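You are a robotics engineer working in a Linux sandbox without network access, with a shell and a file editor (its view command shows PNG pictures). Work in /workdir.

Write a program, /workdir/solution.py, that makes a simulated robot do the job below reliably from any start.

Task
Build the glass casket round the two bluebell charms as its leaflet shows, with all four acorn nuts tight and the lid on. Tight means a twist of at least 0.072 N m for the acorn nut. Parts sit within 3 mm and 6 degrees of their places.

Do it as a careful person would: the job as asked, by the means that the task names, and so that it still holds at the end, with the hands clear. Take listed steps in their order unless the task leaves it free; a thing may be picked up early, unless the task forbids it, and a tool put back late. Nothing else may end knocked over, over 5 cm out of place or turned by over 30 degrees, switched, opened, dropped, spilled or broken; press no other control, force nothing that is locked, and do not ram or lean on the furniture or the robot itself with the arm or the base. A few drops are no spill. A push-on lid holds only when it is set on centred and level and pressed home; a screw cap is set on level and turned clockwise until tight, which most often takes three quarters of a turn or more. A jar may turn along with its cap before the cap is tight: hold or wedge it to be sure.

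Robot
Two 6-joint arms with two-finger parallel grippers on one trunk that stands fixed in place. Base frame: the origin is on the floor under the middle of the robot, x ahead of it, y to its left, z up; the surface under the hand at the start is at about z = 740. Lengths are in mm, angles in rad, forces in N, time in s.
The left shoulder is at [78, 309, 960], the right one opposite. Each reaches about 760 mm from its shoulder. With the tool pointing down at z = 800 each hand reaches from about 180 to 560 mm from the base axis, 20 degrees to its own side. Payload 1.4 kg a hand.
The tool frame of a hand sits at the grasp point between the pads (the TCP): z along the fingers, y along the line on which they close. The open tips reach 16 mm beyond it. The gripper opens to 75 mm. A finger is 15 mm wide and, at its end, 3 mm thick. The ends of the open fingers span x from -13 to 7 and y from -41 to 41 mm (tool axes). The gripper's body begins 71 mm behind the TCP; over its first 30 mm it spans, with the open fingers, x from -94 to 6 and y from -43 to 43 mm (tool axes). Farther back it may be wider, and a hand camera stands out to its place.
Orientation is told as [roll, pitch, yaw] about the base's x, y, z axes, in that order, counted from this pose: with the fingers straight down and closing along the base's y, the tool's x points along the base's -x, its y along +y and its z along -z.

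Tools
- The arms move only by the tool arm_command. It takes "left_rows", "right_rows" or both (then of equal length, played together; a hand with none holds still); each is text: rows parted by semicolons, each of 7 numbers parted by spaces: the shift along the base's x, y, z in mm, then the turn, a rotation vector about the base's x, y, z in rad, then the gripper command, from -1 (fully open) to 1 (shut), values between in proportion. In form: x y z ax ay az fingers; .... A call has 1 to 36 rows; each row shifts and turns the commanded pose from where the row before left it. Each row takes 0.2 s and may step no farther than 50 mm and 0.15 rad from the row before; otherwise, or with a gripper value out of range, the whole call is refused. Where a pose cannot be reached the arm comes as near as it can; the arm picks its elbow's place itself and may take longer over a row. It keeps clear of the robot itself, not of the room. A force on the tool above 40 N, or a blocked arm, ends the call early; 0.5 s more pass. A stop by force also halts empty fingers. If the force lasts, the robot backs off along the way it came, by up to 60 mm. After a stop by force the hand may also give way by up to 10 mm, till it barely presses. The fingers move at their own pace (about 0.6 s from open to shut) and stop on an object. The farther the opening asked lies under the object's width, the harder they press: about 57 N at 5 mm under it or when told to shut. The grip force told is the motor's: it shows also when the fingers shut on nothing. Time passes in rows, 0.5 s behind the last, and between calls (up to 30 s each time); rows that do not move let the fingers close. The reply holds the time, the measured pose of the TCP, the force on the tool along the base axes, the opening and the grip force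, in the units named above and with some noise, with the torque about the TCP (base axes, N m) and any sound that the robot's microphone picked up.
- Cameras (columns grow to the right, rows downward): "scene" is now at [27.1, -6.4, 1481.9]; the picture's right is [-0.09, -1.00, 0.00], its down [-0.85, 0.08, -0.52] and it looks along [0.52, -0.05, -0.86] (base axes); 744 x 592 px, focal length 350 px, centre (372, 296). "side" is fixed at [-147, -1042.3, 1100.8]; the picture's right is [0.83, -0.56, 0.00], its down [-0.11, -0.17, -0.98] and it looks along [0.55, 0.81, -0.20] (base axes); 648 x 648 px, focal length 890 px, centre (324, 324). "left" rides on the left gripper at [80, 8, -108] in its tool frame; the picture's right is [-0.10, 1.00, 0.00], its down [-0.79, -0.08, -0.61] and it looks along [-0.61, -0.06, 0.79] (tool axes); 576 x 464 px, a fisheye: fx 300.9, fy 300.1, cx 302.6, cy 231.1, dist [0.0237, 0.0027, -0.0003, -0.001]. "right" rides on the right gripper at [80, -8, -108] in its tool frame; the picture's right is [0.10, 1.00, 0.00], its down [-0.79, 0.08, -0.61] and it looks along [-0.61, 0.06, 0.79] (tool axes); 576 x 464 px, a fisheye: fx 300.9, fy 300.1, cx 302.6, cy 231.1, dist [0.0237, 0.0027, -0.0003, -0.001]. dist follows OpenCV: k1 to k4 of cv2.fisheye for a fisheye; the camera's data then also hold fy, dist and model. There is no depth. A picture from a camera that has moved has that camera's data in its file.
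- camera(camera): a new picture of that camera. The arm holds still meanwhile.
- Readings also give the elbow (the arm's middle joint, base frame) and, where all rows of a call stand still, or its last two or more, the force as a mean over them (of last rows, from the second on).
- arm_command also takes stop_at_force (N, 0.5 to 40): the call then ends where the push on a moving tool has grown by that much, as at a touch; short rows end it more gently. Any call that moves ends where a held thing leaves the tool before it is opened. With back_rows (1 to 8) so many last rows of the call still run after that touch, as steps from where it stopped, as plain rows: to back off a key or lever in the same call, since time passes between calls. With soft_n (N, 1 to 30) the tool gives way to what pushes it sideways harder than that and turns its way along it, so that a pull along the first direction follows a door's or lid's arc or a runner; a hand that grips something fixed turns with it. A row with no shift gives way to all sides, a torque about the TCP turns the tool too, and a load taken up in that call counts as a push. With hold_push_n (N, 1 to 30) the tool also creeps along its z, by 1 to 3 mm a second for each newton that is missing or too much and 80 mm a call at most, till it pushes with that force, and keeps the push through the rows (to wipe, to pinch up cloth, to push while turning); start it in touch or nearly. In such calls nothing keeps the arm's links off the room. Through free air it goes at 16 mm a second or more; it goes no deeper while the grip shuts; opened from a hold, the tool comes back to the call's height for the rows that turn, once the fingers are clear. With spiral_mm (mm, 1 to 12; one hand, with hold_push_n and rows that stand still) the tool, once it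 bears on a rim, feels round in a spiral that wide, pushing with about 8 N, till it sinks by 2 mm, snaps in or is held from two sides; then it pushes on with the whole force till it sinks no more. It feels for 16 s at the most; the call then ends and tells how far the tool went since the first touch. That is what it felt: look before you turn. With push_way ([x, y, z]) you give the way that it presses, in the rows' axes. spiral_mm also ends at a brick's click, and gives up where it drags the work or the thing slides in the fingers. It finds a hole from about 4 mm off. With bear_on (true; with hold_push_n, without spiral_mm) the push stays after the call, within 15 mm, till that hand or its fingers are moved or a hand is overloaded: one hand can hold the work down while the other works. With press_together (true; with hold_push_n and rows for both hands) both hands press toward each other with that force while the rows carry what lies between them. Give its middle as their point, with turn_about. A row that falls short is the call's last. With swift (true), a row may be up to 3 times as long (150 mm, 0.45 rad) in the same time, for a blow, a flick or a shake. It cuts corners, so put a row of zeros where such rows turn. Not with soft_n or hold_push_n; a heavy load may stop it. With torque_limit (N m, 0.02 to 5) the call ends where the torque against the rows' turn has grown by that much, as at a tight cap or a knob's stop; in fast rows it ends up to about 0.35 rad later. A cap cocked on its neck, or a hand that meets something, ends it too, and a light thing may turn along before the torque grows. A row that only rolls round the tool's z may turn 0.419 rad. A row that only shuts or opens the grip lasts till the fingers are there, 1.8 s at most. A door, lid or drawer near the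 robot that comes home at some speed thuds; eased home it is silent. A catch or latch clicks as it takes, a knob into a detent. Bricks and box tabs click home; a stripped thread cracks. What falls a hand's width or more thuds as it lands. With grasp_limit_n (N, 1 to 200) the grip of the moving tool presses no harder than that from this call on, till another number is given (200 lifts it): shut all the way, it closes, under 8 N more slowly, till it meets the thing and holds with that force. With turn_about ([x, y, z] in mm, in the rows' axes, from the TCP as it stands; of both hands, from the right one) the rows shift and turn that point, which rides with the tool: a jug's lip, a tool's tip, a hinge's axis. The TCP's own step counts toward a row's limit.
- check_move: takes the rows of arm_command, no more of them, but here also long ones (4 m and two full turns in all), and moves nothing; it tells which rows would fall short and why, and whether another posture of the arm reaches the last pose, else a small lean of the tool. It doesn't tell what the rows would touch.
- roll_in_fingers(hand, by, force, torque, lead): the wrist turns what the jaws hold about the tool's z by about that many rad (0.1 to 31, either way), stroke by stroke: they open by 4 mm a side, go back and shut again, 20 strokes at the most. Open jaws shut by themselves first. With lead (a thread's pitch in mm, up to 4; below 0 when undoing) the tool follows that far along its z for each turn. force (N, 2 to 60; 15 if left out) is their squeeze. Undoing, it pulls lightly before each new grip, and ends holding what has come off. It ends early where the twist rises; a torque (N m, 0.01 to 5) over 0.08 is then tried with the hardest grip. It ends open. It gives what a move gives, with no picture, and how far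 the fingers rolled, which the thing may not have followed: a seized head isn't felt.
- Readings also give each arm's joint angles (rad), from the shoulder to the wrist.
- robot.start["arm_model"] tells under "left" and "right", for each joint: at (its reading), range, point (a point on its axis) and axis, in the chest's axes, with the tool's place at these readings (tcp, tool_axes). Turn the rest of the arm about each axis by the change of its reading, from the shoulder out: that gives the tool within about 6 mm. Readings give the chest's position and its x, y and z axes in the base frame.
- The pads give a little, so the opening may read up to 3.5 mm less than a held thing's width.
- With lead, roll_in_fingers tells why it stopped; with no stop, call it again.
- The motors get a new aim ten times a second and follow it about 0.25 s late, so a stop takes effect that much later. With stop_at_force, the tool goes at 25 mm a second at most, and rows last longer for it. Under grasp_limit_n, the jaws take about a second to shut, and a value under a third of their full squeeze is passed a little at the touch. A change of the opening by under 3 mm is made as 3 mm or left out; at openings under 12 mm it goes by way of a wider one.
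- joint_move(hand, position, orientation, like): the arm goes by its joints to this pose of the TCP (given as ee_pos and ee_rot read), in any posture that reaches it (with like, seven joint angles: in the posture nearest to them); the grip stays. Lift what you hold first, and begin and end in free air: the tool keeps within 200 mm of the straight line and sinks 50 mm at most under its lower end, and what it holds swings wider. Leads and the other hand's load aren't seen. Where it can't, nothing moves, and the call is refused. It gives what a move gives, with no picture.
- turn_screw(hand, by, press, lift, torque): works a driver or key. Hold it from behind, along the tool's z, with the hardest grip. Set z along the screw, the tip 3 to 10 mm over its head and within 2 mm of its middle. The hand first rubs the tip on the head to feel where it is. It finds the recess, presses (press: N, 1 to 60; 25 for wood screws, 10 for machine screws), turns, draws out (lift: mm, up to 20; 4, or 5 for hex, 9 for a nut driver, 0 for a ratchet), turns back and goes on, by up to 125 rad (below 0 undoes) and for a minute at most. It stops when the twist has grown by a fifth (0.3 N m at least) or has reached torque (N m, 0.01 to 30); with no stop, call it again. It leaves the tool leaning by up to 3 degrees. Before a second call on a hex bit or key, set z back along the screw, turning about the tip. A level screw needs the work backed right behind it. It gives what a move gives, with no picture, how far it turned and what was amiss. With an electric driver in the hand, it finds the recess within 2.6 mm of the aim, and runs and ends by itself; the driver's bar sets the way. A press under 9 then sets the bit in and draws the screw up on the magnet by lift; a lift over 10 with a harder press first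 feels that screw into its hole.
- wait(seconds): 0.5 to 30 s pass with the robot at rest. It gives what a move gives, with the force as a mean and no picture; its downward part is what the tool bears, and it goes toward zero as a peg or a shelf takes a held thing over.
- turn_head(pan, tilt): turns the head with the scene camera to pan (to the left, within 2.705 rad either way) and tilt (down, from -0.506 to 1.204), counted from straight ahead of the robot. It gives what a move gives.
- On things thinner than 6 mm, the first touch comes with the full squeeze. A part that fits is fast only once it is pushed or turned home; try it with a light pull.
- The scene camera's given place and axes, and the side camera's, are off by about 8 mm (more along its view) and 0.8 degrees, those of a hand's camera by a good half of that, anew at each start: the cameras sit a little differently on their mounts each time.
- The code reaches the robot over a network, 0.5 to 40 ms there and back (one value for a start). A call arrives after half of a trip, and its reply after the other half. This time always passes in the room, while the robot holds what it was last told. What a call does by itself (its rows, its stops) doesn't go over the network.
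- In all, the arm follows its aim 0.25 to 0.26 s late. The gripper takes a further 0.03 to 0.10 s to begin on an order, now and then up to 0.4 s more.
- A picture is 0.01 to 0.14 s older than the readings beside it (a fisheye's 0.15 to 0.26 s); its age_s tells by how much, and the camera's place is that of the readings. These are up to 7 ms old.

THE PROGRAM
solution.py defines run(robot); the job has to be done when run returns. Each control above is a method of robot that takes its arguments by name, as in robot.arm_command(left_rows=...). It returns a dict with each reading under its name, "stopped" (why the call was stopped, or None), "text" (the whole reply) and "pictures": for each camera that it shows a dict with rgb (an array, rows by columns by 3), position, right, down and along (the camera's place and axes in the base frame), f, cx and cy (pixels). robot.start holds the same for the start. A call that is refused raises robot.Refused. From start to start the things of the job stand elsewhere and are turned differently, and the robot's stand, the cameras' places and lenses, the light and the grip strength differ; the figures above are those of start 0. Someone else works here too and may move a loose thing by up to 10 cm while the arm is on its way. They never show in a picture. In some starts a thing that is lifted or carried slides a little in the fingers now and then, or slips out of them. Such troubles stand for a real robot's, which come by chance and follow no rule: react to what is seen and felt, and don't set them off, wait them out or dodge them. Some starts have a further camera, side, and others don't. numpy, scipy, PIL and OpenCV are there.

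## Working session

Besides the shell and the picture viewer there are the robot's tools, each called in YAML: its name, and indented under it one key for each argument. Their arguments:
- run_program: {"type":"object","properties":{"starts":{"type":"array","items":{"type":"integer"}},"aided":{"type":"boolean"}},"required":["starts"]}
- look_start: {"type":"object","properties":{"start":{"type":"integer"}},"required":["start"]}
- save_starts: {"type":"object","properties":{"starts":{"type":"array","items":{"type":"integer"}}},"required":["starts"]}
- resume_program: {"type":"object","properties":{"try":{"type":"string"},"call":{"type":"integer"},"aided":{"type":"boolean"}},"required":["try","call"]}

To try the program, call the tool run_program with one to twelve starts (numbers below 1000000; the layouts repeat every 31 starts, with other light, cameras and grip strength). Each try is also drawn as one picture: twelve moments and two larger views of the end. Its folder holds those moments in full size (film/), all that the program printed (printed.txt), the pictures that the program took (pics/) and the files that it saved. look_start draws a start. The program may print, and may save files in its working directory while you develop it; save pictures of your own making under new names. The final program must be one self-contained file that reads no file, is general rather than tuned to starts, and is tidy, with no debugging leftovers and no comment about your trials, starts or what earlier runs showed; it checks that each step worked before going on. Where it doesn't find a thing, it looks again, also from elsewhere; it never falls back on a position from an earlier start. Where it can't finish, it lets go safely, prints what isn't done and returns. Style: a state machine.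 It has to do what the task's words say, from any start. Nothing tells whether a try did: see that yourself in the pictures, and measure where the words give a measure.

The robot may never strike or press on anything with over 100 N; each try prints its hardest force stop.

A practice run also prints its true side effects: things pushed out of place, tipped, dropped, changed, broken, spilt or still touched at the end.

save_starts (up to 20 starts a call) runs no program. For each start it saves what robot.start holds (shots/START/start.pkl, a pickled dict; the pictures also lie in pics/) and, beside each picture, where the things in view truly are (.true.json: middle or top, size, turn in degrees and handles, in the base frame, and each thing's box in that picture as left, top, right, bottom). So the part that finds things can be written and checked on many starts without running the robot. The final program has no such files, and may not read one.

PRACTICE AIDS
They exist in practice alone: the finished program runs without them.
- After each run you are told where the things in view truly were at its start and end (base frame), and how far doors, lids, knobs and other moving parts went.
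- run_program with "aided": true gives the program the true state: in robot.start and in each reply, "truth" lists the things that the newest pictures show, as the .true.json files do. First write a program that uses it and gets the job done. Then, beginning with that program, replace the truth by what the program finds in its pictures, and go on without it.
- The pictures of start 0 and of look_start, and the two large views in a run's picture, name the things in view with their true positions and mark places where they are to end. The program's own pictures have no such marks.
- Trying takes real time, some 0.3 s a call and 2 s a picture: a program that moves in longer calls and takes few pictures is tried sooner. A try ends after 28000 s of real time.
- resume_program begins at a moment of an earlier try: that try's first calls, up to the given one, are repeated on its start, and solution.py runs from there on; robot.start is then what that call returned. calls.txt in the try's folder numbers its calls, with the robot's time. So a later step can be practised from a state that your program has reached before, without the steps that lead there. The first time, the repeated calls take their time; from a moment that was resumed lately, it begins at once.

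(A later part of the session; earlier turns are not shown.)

```bash
cd /workdir && cat src/g_handling.py src/h_worker.py
```

```text
# ---------------------------------------------------------------- ways to hold the parts

TIP_CORNERS = np.array([(6.7, 0, 16.8), (-4.2, 0, 16.2)])
TILTS = np.arange(-35, 46, 5) * DEG
QUARTERS = np.arange(4) * np.pi / 2
HALVES = QUARTERS[::2]


class Grip:
    """The tool's pose on a thing, with the width between the pads and the opening to come in with.

    The fingertips go no lower than `floor`; at 0, they feel for what the thing lies on.
    """

    def __init__(self, point, yaw, tilt, depth, floor, width, opening, force, cost=0.0, lean=0.0):
        T = hand_pose((0, 0, 0), yaw, tilt, lean)
        T[:3, 3] = point - T[:3, :3] @ (1, 0, 16.5 - depth)
        T[2, 3] += max(floor - apply(T, TIP_CORNERS)[:, 2].min(), 0)
        self.pose, self.tilt, self.width, self.opening, self.force, self.cost = T, tilt, width, opening, force, cost
        self.feels = apply(T, TIP_CORNERS)[:, 2].min() < 0.01 and floor == 0


def grips(thing):
    if thing.kind == "base":
        return [Grip((x, y, 47), yaw, tilt, 12, 0, 12, 34, 60, abs(tilt) * 10)
                for x, y in STUDS for yaw in QUARTERS for tilt in TILTS]
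    if thing.kind == "cushion":
        return [Grip((0, 0, 6), yaw, tilt, 4, 2, 58, 75, 35, abs(tilt - 0.1) * 10) for yaw in HALVES for tilt in TILTS]
    if thing.kind == "charm":
        return [Grip((0, 0, 3), yaw + turn, tilt, 4.5, 0, 34, 46, 25, abs(tilt) * 10 + abs(turn) * 2)
                for yaw in HALVES for turn in np.arange(-45, 46, 15) * DEG for tilt in TILTS]
    if thing.kind == "lid":
        return [Grip((0, 0, 21), yaw, tilt, 7, 12, 14, 34, 40, abs(tilt) * 10)
                for yaw in np.arange(12) * np.pi / 6 for tilt in TILTS]
    if thing.kind == "rim":
        bars = [(x, y, 0) for x in (-15, 0, 15) for y in (37.5, -37.5)]
        bars += [(x, y, np.pi / 2) for x in (57.5, -57.5) for y in (-15, 0, 15)]
        floor = -4 if thing.place[2] > TABLE + 8 else 0
        return [Grip((x, y, 2), along + yaw, tilt, 5, floor, 13, 24, 60, abs(tilt) * 8 + np.hypot(x, y) / 15 - 2.5)
                for x, y, along in bars for yaw in HALVES for tilt in TILTS]
    if thing.kind == "nut":
        return upright_nut_grips(TILTS) if stands(thing) else lying_nut_grips()
    return [Grip((0, 0, PANE_HEIGHT - 7), yaw, tilt, 8, 0, 3, 20, 50, abs(tilt) * 10) for yaw in HALVES for tilt in TILTS]


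def rail_grips(lean=0.0):
    """Grips on the rack's rails. One that leans must be light, or it would tip the rack."""
    return [Grip((0, (k - 1.5) * PANE_PITCH, 15), yaw, tilt, 4, 10, 15.8, 30, 8 if lean else 40, abs(tilt) * 10, lean)
            for k in range(4) for yaw in HALVES for tilt in TILTS]


def rake_grips():
    """Grips near the end of one of the rim's bars, with the fingers pointing along it."""
    ends = [(-39.5 * s, y, (1 - s) * np.pi / 2) for s in (1, -1) for y in (37.5, -37.5)]
    ends += [(x, -19 * s, s * np.pi / 2) for s in (1, -1) for x in (57.5, -57.5)]
    return [Grip((x, y, 2.7), yaw, tilt, 0, -1.5, 13, 24, 60) for x, y, yaw in ends for tilt in np.arange(35, 56, 4) * DEG]


def upright_nut_grips(tilts):
    return [Grip((0, 0, 4), yaw, tilt, 5.5, 0, 12.8, 26, 30, abs(tilt) * 10)
            for yaw in np.arange(24) * np.pi / 12 for tilt in tilts]


def lying_nut_grips():
    """Grips across a lying nut. `pointing` tells how far the fingers lean toward its flat end."""
    choices = []
    for yaw, skew, tilt in itertools.product(HALVES, np.arange(-80, 81, 20) * DEG, TILTS):
        width = 12.8 * np.cos(skew) + 16 * abs(np.sin(skew))
        grip = Grip((0, 0, 6.4), yaw + skew, tilt, 7, 0, 12.8, width + 14, 30, abs(tilt) * 4 + abs(skew) * 15)
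        grip.skew, grip.pointing = skew, -tilt * np.cos(yaw)
        if abs(skew) < 0.01:
            grip.pose[0, 3] -= apply(grip.pose, TIP_CORNERS)[:, 0].min() + NUT_MIDDLE - 0.6 if grip.pointing > 0.2 else 2
        grip.pose = inv(lying((0, 0), 0, 0)) @ grip.pose
        choices.append(grip)
    return choices


class Plan:
    def __init__(self, arm, grip, target, cost):
        self.arm, self.grip, self.target, self.cost = arm, grip, target, cost


def reach_cost(arm, T):
    spare = arm.spare(T)
    return np.inf if spare < 8 or arm.distance(T[:3, 3]) < 130 else max(45 - spare, 0) ** 2 / 150


def room_cost(arm, T, gap, thing, ignore=()):
    """How tight it is for the hand to come down to a pose."""
    points = placed(arm.side, T, hand_points(gap))
    if thing.kind in ("charm", "nut"):
        points[:, 2] = np.maximum(points[:, 2], points[:, 2].min() + 5)
    ignore = [thing, *thing.parts, *ignore]
    room = min(arm.scene.clearance(points + (0, 0, z), ignore, table=False) for z in (0, 12, 30))
    room = min(room, apply(T, BULK_POINTS)[:, 2].min() - TABLE - 5)
    return np.inf if room < 0.5 else max(7 - room, 0) ** 2 / 4


def pick_cost(rig, thing, ignore=(), choices=None):
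    """How hard it is to pick a thing up, at best."""
    picks = [(grip.cost + reach_cost(arm, thing.pose @ grip.pose), arm, grip) for arm in rig.arms for grip in choices or grips(thing)]
    least = np.inf
    for cost, arm, grip in sorted(picks, key=lambda pick: pick[0]):
        if cost < least:
            least = min(least, cost + room_cost(arm, thing.pose @ grip.pose, grip.opening, thing, ignore))
    return least


def plan(rig, thing, targets, choices=None, arms=None):
    """The best arm and grip to bring a thing to one of the targets (pose, cost), or None."""
    chosen, least, picks = None, np.inf, []
    for arm, grip in itertools.product(arms or rig.arms, grips(thing) if choices is None else choices):
        picks.append((grip.cost + reach_cost(arm, thing.pose @ grip.pose), arm, grip))
    for cost, arm, grip in sorted(picks, key=lambda pick: pick[0]):
        if cost >= least:
            break
        cost += room_cost(arm, thing.pose @ grip.pose, grip.opening, thing)
        if cost >= least:
            continue
        ends = [(cost + extra + reach_cost(arm, target @ grip.pose), target)
                for target, extra in (targets(grip) if callable(targets) else targets) if cost + extra < least]
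        for total, target in sorted(ends, key=lambda end: end[0])[:60]:
            if total >= least:
                break
            total += room_cost(arm, target @ grip.pose, grip.width + 6, thing)
            if total < least:
                chosen, least = Plan(arm, grip, target, total), total
    return chosen


def endings(rig, thing, targets, choices, count=30):
    """The best ways to hold a thing at the targets: (cost, arm, grip)."""
    ways = sorted(((grip.cost + extra + reach_cost(arm, target @ grip.pose), arm, grip, target)
                   for arm, grip, (target, extra) in itertools.product(rig.arms, choices, targets)), key=lambda way: way[0])
    found = []
    for cost, arm, grip, target in ways:
        if cost == np.inf or len(found) == count:
            break
        cost += room_cost(arm, target @ grip.pose, grip.width + 6, thing)
        if cost < np.inf:
            found.append((cost, arm, grip))
    return found


def onward_cost(ways, T):
    return min((cost + reach_cost(arm, T @ grip.pose) for cost, arm, grip in ways), default=np.inf)


# ---------------------------------------------------------------- picking up and setting down

def above(arm, T, height):
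    return arm.within_reach(shift(z=height) @ T)


def grasp(arm, thing, grip):
    """Comes down on a thing from just above, and shuts the hand on it."""
    goal, touches = thing.pose @ grip.pose, grip.feels and (thing.kind == "nut" or slant(thing.pose) < 3 * DEG)
    if arm.glide(shift(z=4) @ goal, hold=1):
        raise Trouble("the hand met something over the " + thing.kind)
    if touches:
        arm.settle(shift(z=2.5) @ goal, (1.2, 1.2, 2.5), 1.0 * DEG, 4)
        high = press_down(arm, goal, 0, beyond=4)
        say('   touch', high, dif(goal, arm.pose))
        if high > 3.5:
            raise Trouble("the fingers came down on the " + thing.kind)
    else:
        arm.settle(goal, (1.5, 1.5, 1.0), 1.0 * DEG, 5)
        arm.relax()
    gap = arm.shut(grip.force)
    if not max(grip.width - 5, 1) < gap < grip.opening - 6:
        release(arm, grip.opening)
        raise Lost(thing, "was missed by the fingers")
    hold = inv(arm.pose) @ shift(z=(arm.pose[2, 3] - goal[2, 3]) * touches) @ thing.pose
    hold[1, 3] -= apply(hold, grip.pose[:3, 3])[1]
    arm.held, arm.hold, arm.least_gap, thing.anchor = thing, hold, 0.55 * gap, None


def release(arm, opening, rise=45):
    arm.held = None
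    arm.open_to(opening)
    arm.rise(rise, 15)


def press_down(arm, goal, press=3.0, beyond=8.0, follow=True):
    """Lowers the hand until it bears on something or is beyond the goal. Tells how far above the goal it ends."""
    if arm.pose[2, 3] - goal[2, 3] > 9:
        arm.glide(shift(z=4) @ goal, pace=6, hold=1)
    heights = [np.inf, arm.pose[2, 3]]
    for _ in range(14 + int(press / 2)):
        move = (goal[:3, 3] - arm.pose[:3, 3]) * (follow and arm.push < 4)
        stopped = arm.nudge((*np.clip(move[:2], -0.7, 0.7), -2.5), hold=1)
        heights.append(arm.pose[2, 3])
        bears = arm.push > 7.5 + press and heights[-3] - heights[-1] < 1.6
        if stopped or bears or heights[-1] < goal[2, 3] - beyond:
            break
    return heights[-1] - goal[2, 3]


def wiggle(arm, radius):
    """Works the hand round in a small spiral and back to its middle, keeping its push."""
    u = np.arange(1, 25) / 24
    size, angle = radius * np.minimum(np.sqrt(u / 0.7), (1 - u) / 0.3), 8 * np.pi * u
    arm.send([moved(arm.aim, np.array([r * np.cos(a), r * np.sin(a), 0, 0, 0, r / 300 * np.sin(2.3 * a)]))
              for r, a in zip(size, angle)], hold=1)


# ---------------------------------------------------------------- fetching and seating parts

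RADIUS = {"cushion": 58, "lid": 66, "charm": 36, "nut": 22}


class Worker(Surveyor):
    """Handles single parts, looking before each grasp and each fit."""

    site = None

    def confirm(self, view, thing):
        """Corrects a part's pose by a look from just above it. Tells how far off it was."""
        before, carrier = thing.pose, self.carrier(thing)
        if carrier is not None:
            if not sight(self, view, carrier) and not sight(self, view, carrier, within=110):
                raise Lost(carrier)
            spread = (2, 0.3, 0.05, 0.01, 0.002, 0.005) if thing.kind in PANES else (1, 1, 0.3, 0.01, 0.01, 0.02)
            fit = refine([view.brass(400) if thing.kind == "charm" else view], thing.shape, thing.pose, spread, 4, axes=thing.pose[:3, :3])
            say('   confirm', thing.kind, fit.score, dif(thing.pose, fit.pose))
            thing.pose, found = fit.pose, fit.score > 0.18
        elif thing.kind == "nut":
            found = self.confirm_nut(view, thing)
        elif thing.kind == "charm":
            view = view.lit(thing.place)
            starts = slide(view, thing.shape, [thing.pose], span_of(view, thing.middle, 6), True)
            fit = best(refine([view], thing.shape, T, (20, 20, 0.2, 0.002, 0.002, 0.03), 3) for T in starts)
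            say('   confirm charm', fit.score, fit.pose is not None and dif(thing.pose, fit.pose))
            found = fit.score > 0.18
            thing.pose = fit.pose if found else thing.pose
        elif rests(thing.kind, thing.pose):
            found = sight(self, view, thing, 25)
        else:
            fit = search(view, thing.shape, thing.pose, 25)
            found = fit.score > 0.25
            thing.put(fit.pose if found else thing.pose)
        if not found:
            raise Lost(thing)
        return norm(thing.place - before[:3, 3])

    def confirm_nut(self, view, nut):
        match, move = outline_match(view.brass(), nut.pose, span_of(view, nut.middle, 6))
        line = view.ray(view.pixel(nut.middle) + move) @ view.pose[:3, :3].T
        miss = np.cross(line, np.cross(view.pose[:3, 3] - nut.middle, line))
        say('   confirm nut', match, miss)
        if match < 0.35:
            return False
        nut.views = nut.views + [view]
        fit = fit_nut(nut.views, nut.middle, levels_at(self.scene, nut.middle, 6), 7, stands(nut))
        say('   refit nut', fit.score, dif(nut.pose, fit.pose))
        if fit.pose[:3, 2] @ nut.pose[:3, 2] < 0.9:
            nut.pose = fit.pose
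            raise Trouble("a nut lies otherwise than it seemed to")
        nut.pose = shift(*miss[:2]) @ nut.pose
        return True

    def take_hold(self, thing, plan):
        arm, grip = plan.arm, plan.grip
        say('take', thing.kind, arm.name, 'tilt', round(grip.tilt / DEG), 'cost', plan.cost, show(thing.pose), '->', show(plan.target))
        arm.grip = 1 - grip.opening / 37.5
        for _ in range(3):
            arm.travel(above(arm, thing.pose @ grip.pose, {"nut": 28, "charm": 28, "rack": 60}.get(thing.kind, 42)))
            if self.confirm(arm.look(), thing) < 8:
                break
        if arm.spare(thing.pose @ grip.pose) < 3:
            raise Trouble("the %s is out of reach" % thing.kind)
        grasp(arm, thing, grip)
        arm.plan, arm.origin = plan, thing.pose
        return arm

    def fetch(self, thing, plan):
        """Picks a part up the way that the plan says, and lifts it clear."""
        arm, carrier = self.take_hold(thing, plan), self.carrier(thing)
        if carrier is not None:
            seat, carrier.anchor = carrier.parts.pop(thing), None
            if carrier.kind == "rack":
                thing.groove = seat
        if thing.kind == "charm" or stands(thing):
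            self.measure_hold(arm)
        arm.rise(30)
        return arm

    def measure_hold(self, arm):
        """Looks where a charm or nut has come to sit between the pads, while its height is still known."""
        arm.send([], hold=1)
        thing, view = arm.held, arm.look()
        T = arm.pose @ arm.hold
        fit = refine([view.brass(400) if thing.kind == "charm" else view], thing.shape, T, (2, 0.3, 0.1, 0.005, 0.005, 0.04), 6,
                     axes=rz(heading(arm.pose @ pose(DOWN))))
        say('   gripped', thing.kind, fit.score, fit.count, dif(arm.hold, inv(arm.pose) @ fit.pose))
        if fit.score > 0.2:
            arm.hold = inv(arm.pose) @ fit.pose

    def check_hold(self, arm, view, loose=1.0):
        """Corrects the pose of the held part, which may have slid down or swung between the pads."""
        thing, T = arm.held, arm.pose @ arm.hold
        if thing.kind in (*PANES, "nut"):
            return
        spread, axes = np.array((3, 1, 3, 0.03, 0.05, 0.02)) * loose, arm.pose[:3, :3]
        if thing.kind == "charm":
            view, spread, axes = view.brass(400), (0.3, 0.2, 0.5, 0.005, 0.02, 0.01), rz(heading(arm.pose @ pose(DOWN)))
        fit, pads = refine([view], thing.shape, T, spread, 6, axes=axes), arm.pose @ shift(1, 0, 13)
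        starts = [shift(z=-drop) @ pads @ pose(ry(swing)) @ inv(pads) @ T
                  for drop in np.arange(0, 9, 1.5) for swing in np.arange(-24, 25, 3) * DEG]
        rival = best(refine([view], thing.shape, start, spread, 6, axes=axes) for start in slide(view, thing.shape, starts, 1)[:8])
        say('   hold', thing.kind, fit.score, fit.count, dif(arm.hold, inv(arm.pose) @ fit.pose), rival.score, rival.pose is not None and dif(fit.pose, rival.pose))
        fit = rival if rival.score > fit.score + 0.05 else fit
        if fit.score > 0.2:
            arm.hold = inv(arm.pose) @ fit.pose

    def set_down(self, arm, target):
        """Sets the held part on the table or its board."""
        thing = arm.held
        arm.travel(above(arm, target @ inv(arm.hold), 25))
        if thing.kind not in SMALL:
            self.check_hold(arm, arm.look(), 1 + (thing.kind == "rim"))
            if arm.spare(target @ inv(arm.hold)) < 5 or arm.room(target @ inv(arm.hold), table=False) < -3:
                arm.hold = inv(arm.plan.grip.pose)
            arm.settle(above(arm, target @ inv(arm.hold), 10), (1.5, 1.5, 4), 1.5 * DEG, 3)
        press_down(arm, target @ inv(arm.hold), 0)
        say('   down', dif(target, arm.pose @ arm.hold))
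        release(arm, arm.plan.grip.opening)
        if thing.kind != "nut" or stands(thing):
            thing.put(flat(*thing.place[:2], target[2, 3] if thing.kind == "rim" else TABLE, heading(thing.pose)))
        thing.studied = False

    def look_again(self, arm, thing):
        """Finds a large part that the hand has just let go of."""
        arm.send([], hold=1)
        view = arm.look()
        if not sight(self, view, thing, 25) and not sight(self, view, thing, within=60, turn=0.5):
            raise Lost(thing)

    def shift_to(self, thing, chosen):
        if chosen is None:
            raise Trouble("no way to move the " + thing.kind)
        self.set_down(self.fetch(thing, chosen), chosen.target)

    def line_up(self, arm, seat, height, within, holder=None):
        """Brings the held part to that height over its seat in the casket, by looks. Gives the hand's pose at the seat."""
        holder = holder or self.base

        def goal(z):
            return shift(z=z) @ holder.pose @ seat @ inv(arm.hold)

        arm.travel(arm.within_reach(goal(height + 16)))
        for k in range(6):
            view = arm.look()
            self.check_hold(arm, view)
            if not sight(self, view, holder, 12 if k == 0 else 5, 0.25):
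                raise Lost(holder)
            miss = between(arm.pose @ arm.hold, goal(height) @ arm.hold)
            say('   miss', miss[:3], miss[3:] / DEG)
            if k and norm(miss[:2]) < within * (0.9 + 0.1 * k) and abs(miss[5]) < within / 60 and abs(miss[2]) < 2.5:
                break
            if arm.spare(goal(0)) < 2:
                raise Trouble("the %s has swung too far in the fingers" % arm.held.kind)
            if k == 0:
                arm.glide(goal(height + 1), pace=6, hold=1)
            arm.settle(goal(height), (0.6 * within, 0.6 * within, 1.5), within / 90, 8)
            arm.send([], hold=1)
        holder.anchor = None
        return goal(0)

    def insert(self, arm, seat, entry, within, press=3.0, holder=None):
        """Slides the held part to its seat. `entry` is how far above it the part begins to go in."""
        for attempt in range(3):
            goal = self.line_up(arm, seat, entry + 3 + 3 * attempt, within, holder)
            inside = shift(z=entry - 3) @ goal
            short = press_down(arm, inside, 1, beyond=1)
            say('   entry', short, dif(inside, arm.pose))
            for radius in (3.5, 5.0):
                if short > 0.5:
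                    wiggle(arm, radius)
                    short = press_down(arm, inside, 2, beyond=1, follow=False)
                    say('   wiggle', short, dif(inside, arm.pose))
            if short <= 0.5:
                short = press_down(arm, goal, press)
                say('   end', short, dif(goal, arm.pose))
                if short < max(2, entry / 4):
                    return
            arm.rise(entry + 14 + goal[2, 3] - arm.pose[2, 3], 6)
        raise Trouble("the %s does not go to its seat" % arm.held.kind)

    def inspect(self, arm, thing):
        """From above a part in the casket, and then from the side, looks how it sits. Gives its pose in the casket."""
        arm.send([], hold=1)
        views, roll = [arm.look()], wrap(heading(arm.pose @ pose(DOWN)) - arm.azimuth(thing.place))
        if not sight(self, views[0], self.base, 12, 0.25):
            raise Lost(self.base)
        arm.travel(arm.viewpoint(thing.middle, roll - 1.3 * np.sign(roll), distance=70))
        views.append(arm.look())
        sight(self, views[1], self.base, 12, 0.25)
        for view in views:
            register(view, self.base)
        if thing.kind in PANES:
            spread, starts = (1, 1, 3, 0.02, 0.02, 0.005), [shift(z=z) @ thing.pose for z in range(0, 46, 3)]
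        else:
            views = [view.lit(thing.place) for view in views]
            spread, starts = (3, 3, 2, 0.05, 0.05, 0.08), [thing.pose] + slide(views[0], thing.shape, [thing.pose], 16, True)
        fits = [refine(views, thing.shape, T, spread, 6) for T in starts]
        fit = best(fits) if best(fits).score > fits[0].score + 0.03 else fits[0]
        say('   inspect', thing.kind, fit.score, fit.count, dif(self.base.parts[thing], inv(self.base.pose) @ fit.pose))
        if fit.score < 0.18:
            del self.base.parts[thing]
            raise Lost(thing)
        return inv(self.base.pose) @ fit.pose

    def put_back(self, arm):
        """Returns the held part to where it can lie."""
        thing = arm.held
        if thing.kind in PANES:
            rack = self.scene.one("rack")
            self.insert(arm, thing.groove, 12, 0.9, 1, rack)
            release(arm, 14)
            rack.parts[thing] = thing.groove
        elif thing.kind == "rack":
            release(arm, arm.plan.grip.opening, 60)
        elif thing is self.base or thing.kind == "rim" and rests("rim", arm.origin):
            self.set_down(arm, arm.origin)
        else:
            poses = [T for T, _ in self.resting_poses(thing) if reach_cost(arm, T @ inv(arm.hold)) < 5 and arm.room(T @ inv(arm.hold), table=False) > 5]
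            if not poses:
                raise Trouble("no place to put the %s down" % thing.kind)
            self.set_down(arm, poses[0])

    def spots(self, thing, count=24, arms=None):
        """Free places on the table that lie well for the arms, with what speaks against each."""
        radius, free = RADIUS.get(thing.kind, 78), self.scene.free_around(GRID, [thing])
        casket = self.site or self.base
        free = np.minimum(free, casket.distance(np.c_[GRID, np.full(len(GRID), TABLE + 4)]) - 25)
        near = np.min([norm(GRID - shoulder(arm.side)[:2], axis=1) for arm in arms or self.arms], axis=0)
        far = np.max([norm(GRID - shoulder(arm.side)[:2], axis=1) for arm in self.arms], axis=0)
        cost = (np.maximum(near - 380, 0) + np.maximum(260 - near, 0)) / 25 + np.maximum(far - 400, 0) / 150
        cost += np.maximum(radius + 20 - free, 0) / 5
        cost[free < radius] = np.inf
        found = []
        for _ in range(count):
            i = cost.argmin()
            if cost[i] < np.inf:
                found.append((GRID[i], cost[i]))
                cost[norm(GRID - GRID[i], axis=1) < 30] = np.inf
        return found

    def resting_poses(self, thing, ways=None, arms=None):
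        """Poses on the table, with their costs; with `ways`, those from which one of these leads on."""
        lies = thing.kind == "nut" and not stands(thing)
        poses = [(lying(spot, yaw, TABLE) if lies else flat(*spot, TABLE, yaw), cost)
                 for spot, cost in self.spots(thing, arms=arms) for yaw in np.arange(12) * np.pi / 6]
        poses = [(T, cost + (0 if ways is None else onward_cost(ways, T))) for T, cost in poses]
        return sorted((entry for entry in poses if entry[1] < np.inf), key=lambda entry: entry[1])

    def put_aside(self, thing):
        if thing.kind in SMALL and not thing.studied:
            self.study(thing)
        self.shift_to(thing, plan(self, thing, self.resting_poses(thing)))

    def plan_for(self, thing, seats, most_tilt=np.inf):
        """A plan that takes a part to one of its seats in the casket, if need be after laying it down elsewhere."""
        targets = [(self.base.pose @ seat, 0) for seat in seats]
        for k in range(4):
            if thing.kind in SMALL and not thing.studied and self.carrier(thing) is None:
                self.study(thing)
            choices = [grip for grip in grips(thing) if abs(grip.tilt) <= most_tilt]
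            chosen = plan(self, thing, targets, choices)
            if chosen is not None and (chosen.cost < 20 + 10 * k or self.carrier(thing) is not None):
                return chosen
            staging = plan(self, thing, self.resting_poses(thing, endings(self, thing, targets, choices)))
            if staging is not None:
                self.shift_to(thing, staging)
            elif chosen is not None:
                return chosen
            else:
                self.free(thing)
        raise Trouble("no way to bring the %s to its seat" % thing.kind)
```

```bash
cd /workdir && cat src/k_builder.py src/j_nuts.py
```

```text
# ---------------------------------------------------------------- the job

CUSHION_SEATS = [flat(0, 0, FLOOR, turn) for turn in HALVES]
SLOTS = {"long pane": [flat(0, y, FLOOR, 0) for y in (37, -37)], "short pane": [flat(x, 0, FLOOR, np.pi / 2) for x in (57, -57)]}
RIM_SEATS = [flat(0, 0, POST_TOP, turn) for turn in HALVES]
LID_SEATS = [flat(0, 0, POST_TOP - 2, turn) for turn in HALVES]
BAIL_TIP, PANE_FACE = 35.2, 35.5
FOOTPRINT = np.array(patch(65, 45, 4, 16))
SETBACKS_IN_A_ROW, SETBACKS_IN_ALL, IDLE_STEPS = 10, 45, 40


class Builder(Fastener):
    """The states. Each does one piece of the job, checks it, and names the state that follows."""

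    def __init__(self, robot):
        super().__init__(robot)
        self.seated, self.nuts, self.tight = [], {}, set()
        self.lost, self.interrupted = [], None
        self.progress = self.setbacks = self.recent_setbacks = self.idle_steps = 0

    def step(self, state):
        try:
            following = getattr(self, state)()
        except (Trouble, self.robot.Refused) as trouble:
            print("%s: %s" % (state, trouble))
            if isinstance(trouble, Lost) and trouble.thing not in self.lost:
                self.lost.append(trouble.thing)
            if state != "recover":
                self.interrupted = state
            self.setbacks, self.recent_setbacks = self.setbacks + 1, self.recent_setbacks + 1
            following = "recover"
        self.idle_steps += 1
        if len(self.seated) + len(self.tight) > self.progress:
            self.progress, self.recent_setbacks, self.idle_steps = len(self.seated) + len(self.tight), 0, 0
        stuck = self.recent_setbacks > SETBACKS_IN_A_ROW or self.setbacks > SETBACKS_IN_ALL or self.idle_steps > IDLE_STEPS
        return None if following is None or state == "give_up" else "give_up" if stuck else following

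    def unseated(self, *kinds):
        return [thing for thing in self.scene.all(*kinds) if thing not in self.seated]

    def survey(self):
        self.take_stock()
        self.calibrate_arms()
        return "find_parts"

    def find_parts(self):
        if self.missing():
            self.search_table((self.scene.all("nut board") + [self.base])[0].place)
        return "place_base"

    def choose_site(self):
        """A place for the casket where an upright hand reaches each stud, and the panes' and the rim's arms reach well."""
        loose, rack = self.scene.all("cushion", "lid", *SMALL), self.scene.one("rack")
        pane_arm, rim_arm = self.nearest_arm(rack.place), self.nearest_arm(self.scene.one("rim").place)
        sites, marks = [], np.c_[np.vstack([STUDS, (0, 37), (0, -37), (57, 0), (-57, 0)]), np.zeros(8)]
        for x, y, yaw in itertools.product(range(280, 471, 10), range(-160, 161, 10), np.arange(12) * np.pi / 12):
            T = flat(x, y, TABLE, yaw)
            points = apply(T, marks)[:, :2]
            studs = np.min([norm(points[:4] - shoulder(side)[:2], axis=1) for side in (1, -1)], axis=0)
            slots = norm(points[4:] - shoulder(pane_arm.side)[:2], axis=1)
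            over = np.r_[studs - 415, (slots - 450) * 0.6, (rim_arm.distance((x, y)) - 470) * 0.6, 285 - points[:4, 0]]
            if studs.max() < 462:
                sites.append(((np.maximum(over, 0) ** 2).sum() / 150, T))
        chosen, least = None, np.inf
        for cost, T in sorted(sites, key=lambda site: site[0]):
            if cost >= least:
                break
            points = apply(T, FOOTPRINT)
            edge = self.scene.inside(points).min()
            room = self.scene.clearance(points, [self.base, *loose], table=False)
            if min(edge, room) > 4:
                cost += max(20 - edge, 0) / 2 + max(25 - room, 0) / 3 + max(60 - rack.distance(points).min(), 0) / 6
                cost += sum(4 for thing in loose if thing.distance(points).min() < 20)
                chosen, least = (T, cost) if cost < least else (chosen, least)
        if chosen is None:
            raise Trouble("no room to build the casket")
        say('site', show(chosen), least)
        return Thing("base", chosen)

    def place_base(self):
        self.site = self.site or self.choose_site()
        miss = between(self.base.pose, self.site.pose)
        if norm(miss[:2]) < 10 and abs(wrap(miss[5], np.pi)) < 0.12:
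            self.site = None
            return "fit_cushion"
        points = apply(self.site.pose, FOOTPRINT)
        in_the_way = [thing for thing in self.scene.all("cushion", "lid", *SMALL) if thing.distance(points).min() < 20]
        if in_the_way:
            self.put_aside(in_the_way[0])
            return "place_base"
        chosen = plan(self, self.base, [(self.site.pose @ pose(rz(turn)), 0) for turn in HALVES])
        if chosen is None:
            self.free(self.base)
            return "place_base"
        self.shift_to(self.base, chosen)
        self.look_again(chosen.arm, self.base)
        return "place_base"

    def seat_of(self, chosen):
        return inv(self.base.pose) @ chosen.target

    def leave(self, arm, seat, opening, within):
        """Lets go of a part in the casket. It counts as seated if it is seen within those bounds (mm across, mm up, tilt, turn)."""
        thing = arm.held
        release(arm, opening, 50)
        self.base.parts[thing] = seat
        self.base.put(self.base.pose)
        found = self.inspect(arm, thing)
        miss = between(seat, found)
        bounds = np.minimum(np.array(within) * (1 + 0.2 * thing.misses), (2.8, 2.8, 5.5, 5.5))
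        fits = (np.array([norm(miss[:2]), abs(miss[2]), norm(miss[3:5]) / DEG, abs(miss[5]) / DEG]) < bounds).all()
        if thing.kind == "charm":
            fits &= abs(apply(found, (BAIL_TIP, 0, 0))[1]) < PANE_FACE + 0.5 + 0.3 * thing.misses
        if not fits or thing.kind in ("cushion", "charm"):
            self.base.parts[thing] = found
            self.base.put(self.base.pose)
        if not fits:
            thing.misses += 1
            raise Trouble("the %s is not in its place" % thing.kind)
        self.seated.append(thing)

    def fit_cushion(self):
        for cushion in self.unseated("cushion"):
            chosen = self.plan_for(cushion, CUSHION_SEATS)
            seat, arm = self.seat_of(chosen), self.fetch(cushion, chosen)
            self.line_up(arm, seat, 3.5, 0.6)
            self.leave(arm, seat, 66, (1.8, 1.5, 2, 2.5))
        return "fit_charms"

    def charm_seats(self):
        """The free recesses. Both bails point the same way across the casket, and keep clear of the panes."""
        cushion, seats = self.base.parts[self.scene.one("cushion")], []
        for x, y, _ in apply(cushion, [(RECESS, 0, 0), (-RECESS, 0, 0)]):
            seats += [flat(x, np.clip(-0.8 * way, y - 0.6, y + 0.6), FLOOR + RECESS_FLOOR, way * np.pi / 2)
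                      for way in (1, -1) if way * cushion[1, 3] < 0.6]
        for taken in (self.base.parts[charm] for charm in self.scene.all("charm") if charm in self.seated):
            seats = [seat for seat in seats if seat[0, 3] * taken[0, 3] < 0 < seat[1, 0] * taken[1, 0]]
        return seats

    def fit_charms(self):
        charms = self.unseated("charm")
        if not charms:
            return "fit_panes"
        charm = min(charms, key=lambda charm: (charm not in self.base.parts, pick_cost(self, charm)))
        chosen = self.plan_for(charm, self.charm_seats(), 21 * DEG)
        seat, arm = self.seat_of(chosen), self.fetch(charm, chosen)
        self.line_up(arm, seat, 3.8, 0.6)
        self.leave(arm, seat, 40, (2, 1.6, 3.5, 4))
        return "fit_charms"

    def fit_panes(self):
        rack, panes = self.scene.one("rack"), self.unseated(*SLOTS)
        if not panes:
            return "return_rack"
        taken = [self.base.parts[pane][:3, 3] for pane in self.scene.all(*SLOTS) if pane in self.seated]
        plans = [(plan(self, pane, [(self.base.pose @ slot @ pose(rz(turn)), 0) for slot in SLOTS[pane.kind] for turn in HALVES
                                    if all(norm(slot[:3, 3] - place) > 5 for place in taken)]), pane)
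                 for pane in [pane for pane in panes if pane in self.base.parts] or panes]
        chosen, pane = min(plans, key=lambda entry: np.inf if entry[0] is None else entry[0].cost)
        if chosen is None or chosen.cost > 30 and pane in rack.parts:
            sliding = self.plan_rack() if pane in rack.parts else None
            if sliding is not None or chosen is None:
                self.slide_rack(sliding)
                return "fit_panes"
        seat, arm = self.seat_of(chosen), self.fetch(pane, chosen)
        self.insert(arm, seat, POST_TOP - FLOOR, 0.5)
        self.leave(arm, seat, 12, (2.4, 2, 4, 4))
        return "fit_panes"

    def return_rack(self):
        if self.rack_home is None:
            return "gather_nuts"
        away = between(self.rack_home, self.scene.one("rack").pose)
        chosen = self.plan_rack_home() if norm(away[:2]) > 38 or abs(away[5]) > 22 * DEG else None
        if chosen is None:
            return "gather_nuts"
        self.slide_rack(chosen)
        return "return_rack"

    def gather_nuts(self):
        """Brings far nuts near while the rim is still there to rake with."""
        for nut in self.unseated("nut") if self.unseated("rim") else ():
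            if pick_cost(self, nut) > 12:
                if not nut.studied:
                    self.study(nut)
                chosen = self.uprighting(nut, self.arms) or plan(self, nut, self.resting_poses(nut))
                if chosen is None or chosen.cost > 40:
                    self.free(nut)
                else:
                    self.shift_to(nut, chosen)
                    self.study(nut)
                return "gather_nuts"
        return "fit_rim"

    def fit_rim(self):
        for rim in self.unseated("rim"):
            chosen = self.plan_for(rim, RIM_SEATS)
            seat, arm = self.seat_of(chosen), self.fetch(rim, chosen)
            self.insert(arm, seat, STUD_TOP - POST_TOP, 0.6)
            self.leave(arm, seat, 24, (2, 1.8, 2, 2))
        return "fit_nuts"

    def fit_nuts(self):
        for k, nut in self.nuts.items():
            self.run_down(nut, STUDS[k])
        free = [k for k in range(4) if k not in self.nuts]
        if not free:
            return "tighten_nuts"
        k, nut = min(itertools.product(free, self.unseated("nut")),
                     key=lambda pair: self.stud_arm(STUDS[pair[0]]).distance(pair[1].middle))
        self.start_nut(self.fetch(nut, self.plan_nut(nut, STUDS[k])), STUDS[k])
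        self.nuts[k] = nut
        self.seated.append(nut)
        return "fit_nuts"

    def tighten_nuts(self):
        for k in (0, 2, 1, 3):
            if self.nuts[k] not in self.tight:
                self.tighten(self.nuts[k], STUDS[k])
                self.tight.add(self.nuts[k])
        return "fit_lid"

    def fit_lid(self):
        for lid in self.unseated("lid"):
            chosen = self.plan_for(lid, LID_SEATS)
            seat, arm = self.seat_of(chosen), self.fetch(lid, chosen)
            self.insert(arm, seat, 6, 0.6, 22)
            self.leave(arm, seat, 34, (2, 1.8, 2, 2.5))
        return "finish"

    def finish(self):
        for arm in self.arms:
            arm.grip = -1.0
            arm.park()
        return None

    def clear_hands(self):
        for arm in self.arms:
            if arm.busy or arm.room(arm.pose) < 10:
                if arm.held is None and arm.gap > 3:
                    arm.open_to(max(arm.gap, 26))
                arm.rise(40)
            arm.busy = False
        for arm in self.arms:
            if arm.held is not None:
                self.put_back(arm)

    def forget(self, thing):
        """Takes a charm or nut out of the scene, to be sought anew."""
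        self.scene.things.remove(thing)
        self.base.parts.pop(thing, None)
        self.nuts = {k: nut for k, nut in self.nuts.items() if nut is not thing}
        self.seated = [other for other in self.seated if other is not thing]

    def find_pane(self, pane):
        """Looks whether a pane has dropped into one of the casket's slots or back into its groove."""
        rack = self.scene.one("rack")
        for holder, seats in ((self.base, SLOTS[pane.kind]), (rack, [rack.parts.get(pane, pane.groove)])):
            holder.parts.pop(pane, None)
            for seat in seats:
                if all(norm((seat - other)[:3, 3]) > 5 for other in holder.parts.values()):
                    T = holder.pose @ seat
                    view = self.look_at(T[:3, 3] + 25 * UP, wrap(heading(T) + np.pi / 2 - self.nearest_arm(T[:3, 3]).azimuth(T[:3, 3]), np.pi), 70)
                    sight(self, view, holder)
                    fit = best(refine([view], pane.shape, holder.pose @ seat @ shift(x), (6, 0.5, 0.5, 0.05, 0.005, 0.005), axes=T[:3, :3])
                               for x in (range(-18, 19, 6) if holder is rack else [0]))
                    say('   pane', holder.kind, fit.score, dif(T, fit.pose))
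                    if fit.score > 0.4:
                        holder.parts[pane] = inv(holder.pose) @ fit.pose
                        return holder.put(holder.pose)
        raise Lost(pane, "is not found")

    def recover(self):
        """Gets the hands free and clear, and finds again what was lost."""
        self.clear_hands()
        near = self.base.place
        while self.lost:
            thing = self.lost[-1]
            if thing.kind in SMALL and thing in self.scene.things:
                self.forget(thing)
                near = thing.middle
            elif thing.kind in PANES:
                self.find_pane(thing)
            elif thing.kind in LARGE:
                self.base.parts.pop(thing, None)
                self.find_again(thing)
            self.lost.pop()
        if self.interrupted != "survey" and self.missing():
            self.search_table(near, self.interrupted != "find_parts")
        return "fit_nuts" if self.interrupted == "tighten_nuts" else self.interrupted

    def give_up(self):
        lacking = [thing.kind for thing in self.unseated("cushion", "charm", *SLOTS, "rim", "nut", "lid")] + self.missing()
        print("Not done. Not in place: %s. Nuts tight: %d of 4." % (", ".join(lacking) or "nothing", len(self.tight)))
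        self.clear_hands()
        return self.finish()


def run(robot):
    builder, state = Builder(robot), "survey"
    while state is not None:
        state = builder.step(state)


# ---------------------------------------------------------------- the acorn nuts

NUT_SEAT, THREAD, LEAD = POST_TOP + RIM_THICK, 4.4, 0.7
NUT_GRIPS = upright_nut_grips([0])
RIM_BARS = [(x, y) for x in (-25, 0, 25) for y in (-37.5, 37.5)] + [(x, y) for x in (-57.5, 57.5) for y in (-8, 8)]
SPINNING_GRIP, TIGHTENING_GRIP, TIGHT = 11, 40, 0.105
FREE_TURNS = 5.7


def stood_up(grip, spots):
    """Poses in which a lying nut, held with this grip, can be let go to stand: upright, or so nearly that it rights itself."""
    for lean in np.arange(0, 21, 5) * DEG:
        T = pose(ry(lean * np.sign(grip.pose[0, 2])), (0, 0, 6.2 * np.sin(lean)))
        if apply(T @ grip.pose, BULK_POINTS)[:, 2].min() > 9:
            for (spot, cost), yaw in itertools.product(spots, np.arange(18) * np.pi / 9):
                yield flat(*spot, TABLE, yaw) @ T, cost + 20 * lean


class Fastener(Gatherer):
    """Stands the nuts up, starts them on their studs, runs them down and tightens them."""

    def stud_place(self, stud):
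        return apply(self.base.pose, (*stud, NUT_SEAT))

    def stud_arm(self, stud):
        arm = self.nearest_arm(self.stud_place(stud))
        if not self.stroke_range(arm, stud):
            raise Trouble("a stud is out of reach")
        return arm

    def on_stud(self, stud, yaw, height=0.0):
        """Pose of a hand that holds a nut that high over the rim."""
        return flat(*self.stud_place(stud) + height * UP, yaw) @ NUT_GRIPS[0].pose

    def stroke_range(self, arm, stud):
        """The hand's yaws, in clockwise order, through the longest stroke that it can make round a stud."""
        yaws = arm.azimuth(self.stud_place(stud)) + np.arange(120, -121, -7.5) * DEG
        fine = [min(arm.spare(self.on_stud(stud, yaw, z)) for z in (-5, 27)) > 10 for yaw in yaws]
        runs = [[yaw for yaw, _ in run] for good, run in itertools.groupby(zip(yaws, fine), lambda entry: entry[1]) if good]
        return max((run for run in runs if len(run) > 5), key=len, default=[])

    def uprighting(self, nut, arms):
        """A plan that stands a lying nut where one of the arms can take it from straight above."""
        ways = [(0, arm, grip) for arm in arms for grip in NUT_GRIPS[::2]]
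        spots = [(spot, cost + onward_cost(ways, flat(*spot, TABLE, 0))) for spot, cost in self.spots(nut, 12, arms)]
        choices = [grip for grip in lying_nut_grips() if abs(grip.skew) < 0.01 and grip.pointing > 0.4]
        return plan(self, nut, lambda grip: stood_up(grip, spots), choices)

    def plan_nut(self, nut, stud):
        """A plan that takes a nut upright to a stud, after standing it up and bringing it near as needed."""
        arm = self.stud_arm(stud)
        start = self.on_stud(stud, self.stroke_range(arm, stud)[0])
        for k in range(7):
            if not nut.studied:
                self.study(nut)
            if stands(nut):
                chosen = plan(self, nut, lambda grip: [(start @ inv(grip.pose), 0)], NUT_GRIPS, [arm])
                if chosen is not None and chosen.cost < 25 + 5 * k:
                    return chosen
                staging = None
            else:
                staging = self.uprighting(nut, [arm]) or self.uprighting(nut, self.arms)
            staging = staging or plan(self, nut, self.resting_poses(nut, arms=[arm])) or plan(self, nut, self.resting_poses(nut))
            if staging is None:
                self.free(nut)
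            else:
                self.shift_to(nut, staging)
        raise Trouble("a nut does not come to stand within reach")

    def turn(self, arm, stud, yaws, height, **options):
        return arm.send([forward(arm.side, arm.motors(self.on_stud(stud, yaw, height))) for yaw in yaws], **options)

    def twist_felt(self, arm):
        return self.reply[arm.name + "_wrist_torque"][2]

    def held_over(self, arm, stud):
        """Looks where the held nut is, counted from its seat on a stud."""
        arm.send([], hold=1)
        view = arm.look()
        register(view, self.base)
        return (view.pose @ inv(arm.mount) @ arm.hold)[:3, 3] - self.stud_place(stud)

    def start_nut(self, arm, stud):
        """Sets the held nut on its stud and gives it the first stroke. Lets go only where it is seen to be on the stud."""
        nut, yaws = arm.held, self.stroke_range(arm, stud)
        for attempt in range(3):
            seat = inv(self.base.pose) @ self.on_stud(stud, yaws[0]) @ arm.hold
            seat[:3, 3] = (*stud, NUT_SEAT)
            goal = self.line_up(arm, seat, THREAD + 4 + 2 * attempt, 0.5)
            height = THREAD + press_down(arm, shift(z=THREAD) @ goal, 0, beyond=3)
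            say('   on stud', height, dif(goal, arm.pose))
            axis = shift(*self.stud_place(stud))
            stroke = [axis @ flat(0, 0, height - 7, yaw - yaws[0]) @ inv(axis) @ goal for yaw in yaws]
            arm.send([forward(arm.side, arm.motors(T)) for T in stroke])
            miss, low = self.held_over(arm, stud), arm.pose
            arm.rise(4, 4)
            pulled = self.held_over(arm, stud)
            say('   started', miss, 'pulled', pulled - miss, dif(low, arm.pose), arm.push)
            caught = pulled[2] - miss[2] < 1.5
            if norm(miss[:2]) < 2.2 and height > THREAD - 2.5 or caught:
                press_down(arm, low, 0, beyond=1)
                nut.turned, nut.drag, nut.tried, arm.held = yaws[0] - yaws[-1], [], [], None
                self.base.parts[nut] = flat(*stud, NUT_SEAT, 0)
                self.base.put(self.base.pose)
                self.lift_off(arm, stud, yaws[-1])
                return
            arm.rise(20, 6)
        raise Trouble("a nut does not go on its stud")

    def lift_off(self, arm, stud, yaw):
        arm.grip = 1 - NUT_GRIPS[0].opening / 37.5
        self.turn(arm, stud, [yaw], 1, hold=3)
        self.turn(arm, stud, [yaw], 27, hold=0)

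    def regrip(self, arm, nut, stud, yaw, force):
        """From just above a nut on its stud, looks, comes down and shuts the hand on it. Gives the hand's height."""
        view, self.base.anchor = arm.look(), None
        if not sight(self, view, self.base, 12, 0.25) and not sight(self, view, self.base, within=60, turn=0.8):
            raise Lost(self.base)
        height = max(THREAD - LEAD * nut.turned / (2 * np.pi), 0) * 0.5 + 2.8
        arm.glide(self.on_stud(stud, yaw, height + 2), hold=1)
        arm.settle(self.on_stud(stud, yaw, height), (1.5, 1.5, 1.2), 1.0 * DEG, 3)
        arm.relax()
        if not 9 < arm.shut(force) < 16:
            self.lift_off(arm, stud, yaw)
            raise Lost(nut, "is not on its stud")
        return height

    def run_down(self, nut, stud):
        """Spins a started nut most of the way down, with a grip that slips before the casket would turn along."""
        arm = self.stud_arm(stud)
        yaws = self.stroke_range(arm, stud)
        while nut.turned + yaws[0] - yaws[-1] < 2 * np.pi * FREE_TURNS:
            arm.grip = 1 - NUT_GRIPS[0].opening / 37.5
            arm.travel(self.on_stud(stud, yaws[0], 27))
            height = self.regrip(arm, nut, stud, yaws[0], SPINNING_GRIP)
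            self.turn(arm, stud, yaws, height - 7)
            say('   stroke', self.twist_felt(arm), arm.gap, arm.force)
            nut.turned += yaws[0] - yaws[-1]
            nut.drag.append(self.twist_felt(arm))
            self.lift_off(arm, stud, yaws[-1])
            yaws = self.stroke_range(arm, stud)

    def plan_steadying(self, arm, stud, shunned):
        """A short stroke, and a pose in which the other hand's shut fingers bear on the rim well away from it. With their cost."""
        helper, yaws, poses = self.other(arm), self.stroke_range(arm, stud), []
        strokes = [yaws[i:i + 9] for i in range(0, max(len(yaws) - 8, 1), 2)] if yaws else []
        swept = [cKDTree(np.vstack([placed(arm.side, self.on_stud(stud, yaw, z), BULK_POINTS) for yaw in stroke[::4] for z in (2, 27)]))
                 for stroke in strokes]
        for (x, y), yaw, lean in itertools.product(RIM_BARS * bool(yaws), np.arange(24) * np.pi / 12, np.arange(-50, 51, 10) * DEG):
            T = hand_pose((0, 0, 0), heading(self.base.pose) + yaw, 0, lean)
            tips = apply(T, [(1, side, 16.5) for side in (-2.5, 2.5)])
            T[:3, 3] = self.stud_place((x, y)) - tips[tips[:, 2].argmin()]
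            if norm(stud - (x, y)) > 90 and T[:2, 2] @ unit((self.stud_place(stud) - T[:3, 3])[:2]) > 0.3:
                askew = abs(np.cos(yaw) if abs(y) > 30 else np.sin(yaw))
                cost = reach_cost(helper, T) + 5 * askew + max(120 - norm(stud - (x, y)), 0) / 4
                poses.append((cost + 15 * shunned.count((arm, (x, y))), (x, y), T))
        chosen = (np.inf, None, None, None)
        for cost, bar, T in sorted(poses, key=lambda entry: entry[0]):
            if cost >= chosen[0]:
                break
            apart = [tree.query(placed(helper.side, T, BULK_POINTS))[0].min() for tree in swept]
            cost += max(110 - max(apart), 0) / 3 + room_cost(helper, T, 0, self.scene.one("rim"))
            if max(apart) > 40 and cost < chosen[0]:
                chosen = (cost, strokes[np.argmax(apart)], bar, inv(self.base.pose) @ T)
        return chosen

    def plan_tightening(self, nut, stud):
        """Which arm turns, through which yaws, and where the other one bears on the casket. What failed before is shunned."""
        cost, yaws, bar, bearing, arm = min(((*self.plan_steadying(arm, stud, nut.tried), arm) for arm in self.arms), key=lambda way: way[0])
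        if cost == np.inf:
            raise Trouble("no way to steady the casket")
        say('   steady', arm.name[0], stud, bar, round(cost))
        nut.tried.append((arm, bar))
        return arm, yaws, bearing

    def tighten(self, nut, stud):
        """Turns a nut in small steps until it is felt to be tight, while the other hand holds the casket down."""
        arm, yaws, bearing = self.plan_tightening(nut, stud)
        helper = self.other(arm)
        arm.grip, helper.grip = 1 - NUT_GRIPS[0].opening / 37.5, 1.0
        arm.travel(self.on_stud(stud, yaws[0], 27))
        arm.busy = helper.busy = True
        helper.travel(above(helper, self.base.pose @ bearing, 40))
        sight(self, helper.look(), self.base, 12, 0.25)
        helper.settle(shift(z=10) @ self.base.pose @ bearing, (1.5, 1.5, 3), 1.5 * DEG, 4)
        self.base.anchor = None
        miss = press_down(helper, self.base.pose @ bearing, 3, beyond=4)
        say('   helper', miss, dif(self.base.pose @ bearing, helper.pose), helper.force)
        if abs(miss) > 3.5:
            raise Trouble("the %s hand misses the rim" % helper.name)
        drag = []
        for yaw in yaws:
            self.turn(arm, stud, [yaw], 27)
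            drag.append(self.twist_felt(arm))
        say('   drag', np.round(drag, 3), np.round(nut.drag, 3))
        tight = TIGHT + max(np.median(drag[1:]), 0.025)
        for _ in range(40):
            self.turn(arm, stud, yaws[::-1], 27)
            height, felt = self.regrip(arm, nut, stud, yaws[0], TIGHTENING_GRIP), []
            for yaw in yaws:
                self.turn(arm, stud, [yaw], height - 5)
                felt.append(self.twist_felt(arm))
                if len(felt) > 2 and min(felt[-2:]) > tight:
                    break
            say('   felt', felt, arm.gap)
            self.lift_off(arm, stud, yaw)
            if min(felt[-2:]) > tight:
                helper.rise(40)
                arm.busy = helper.busy = False
                return
        raise Trouble("a nut does not get tight")
```

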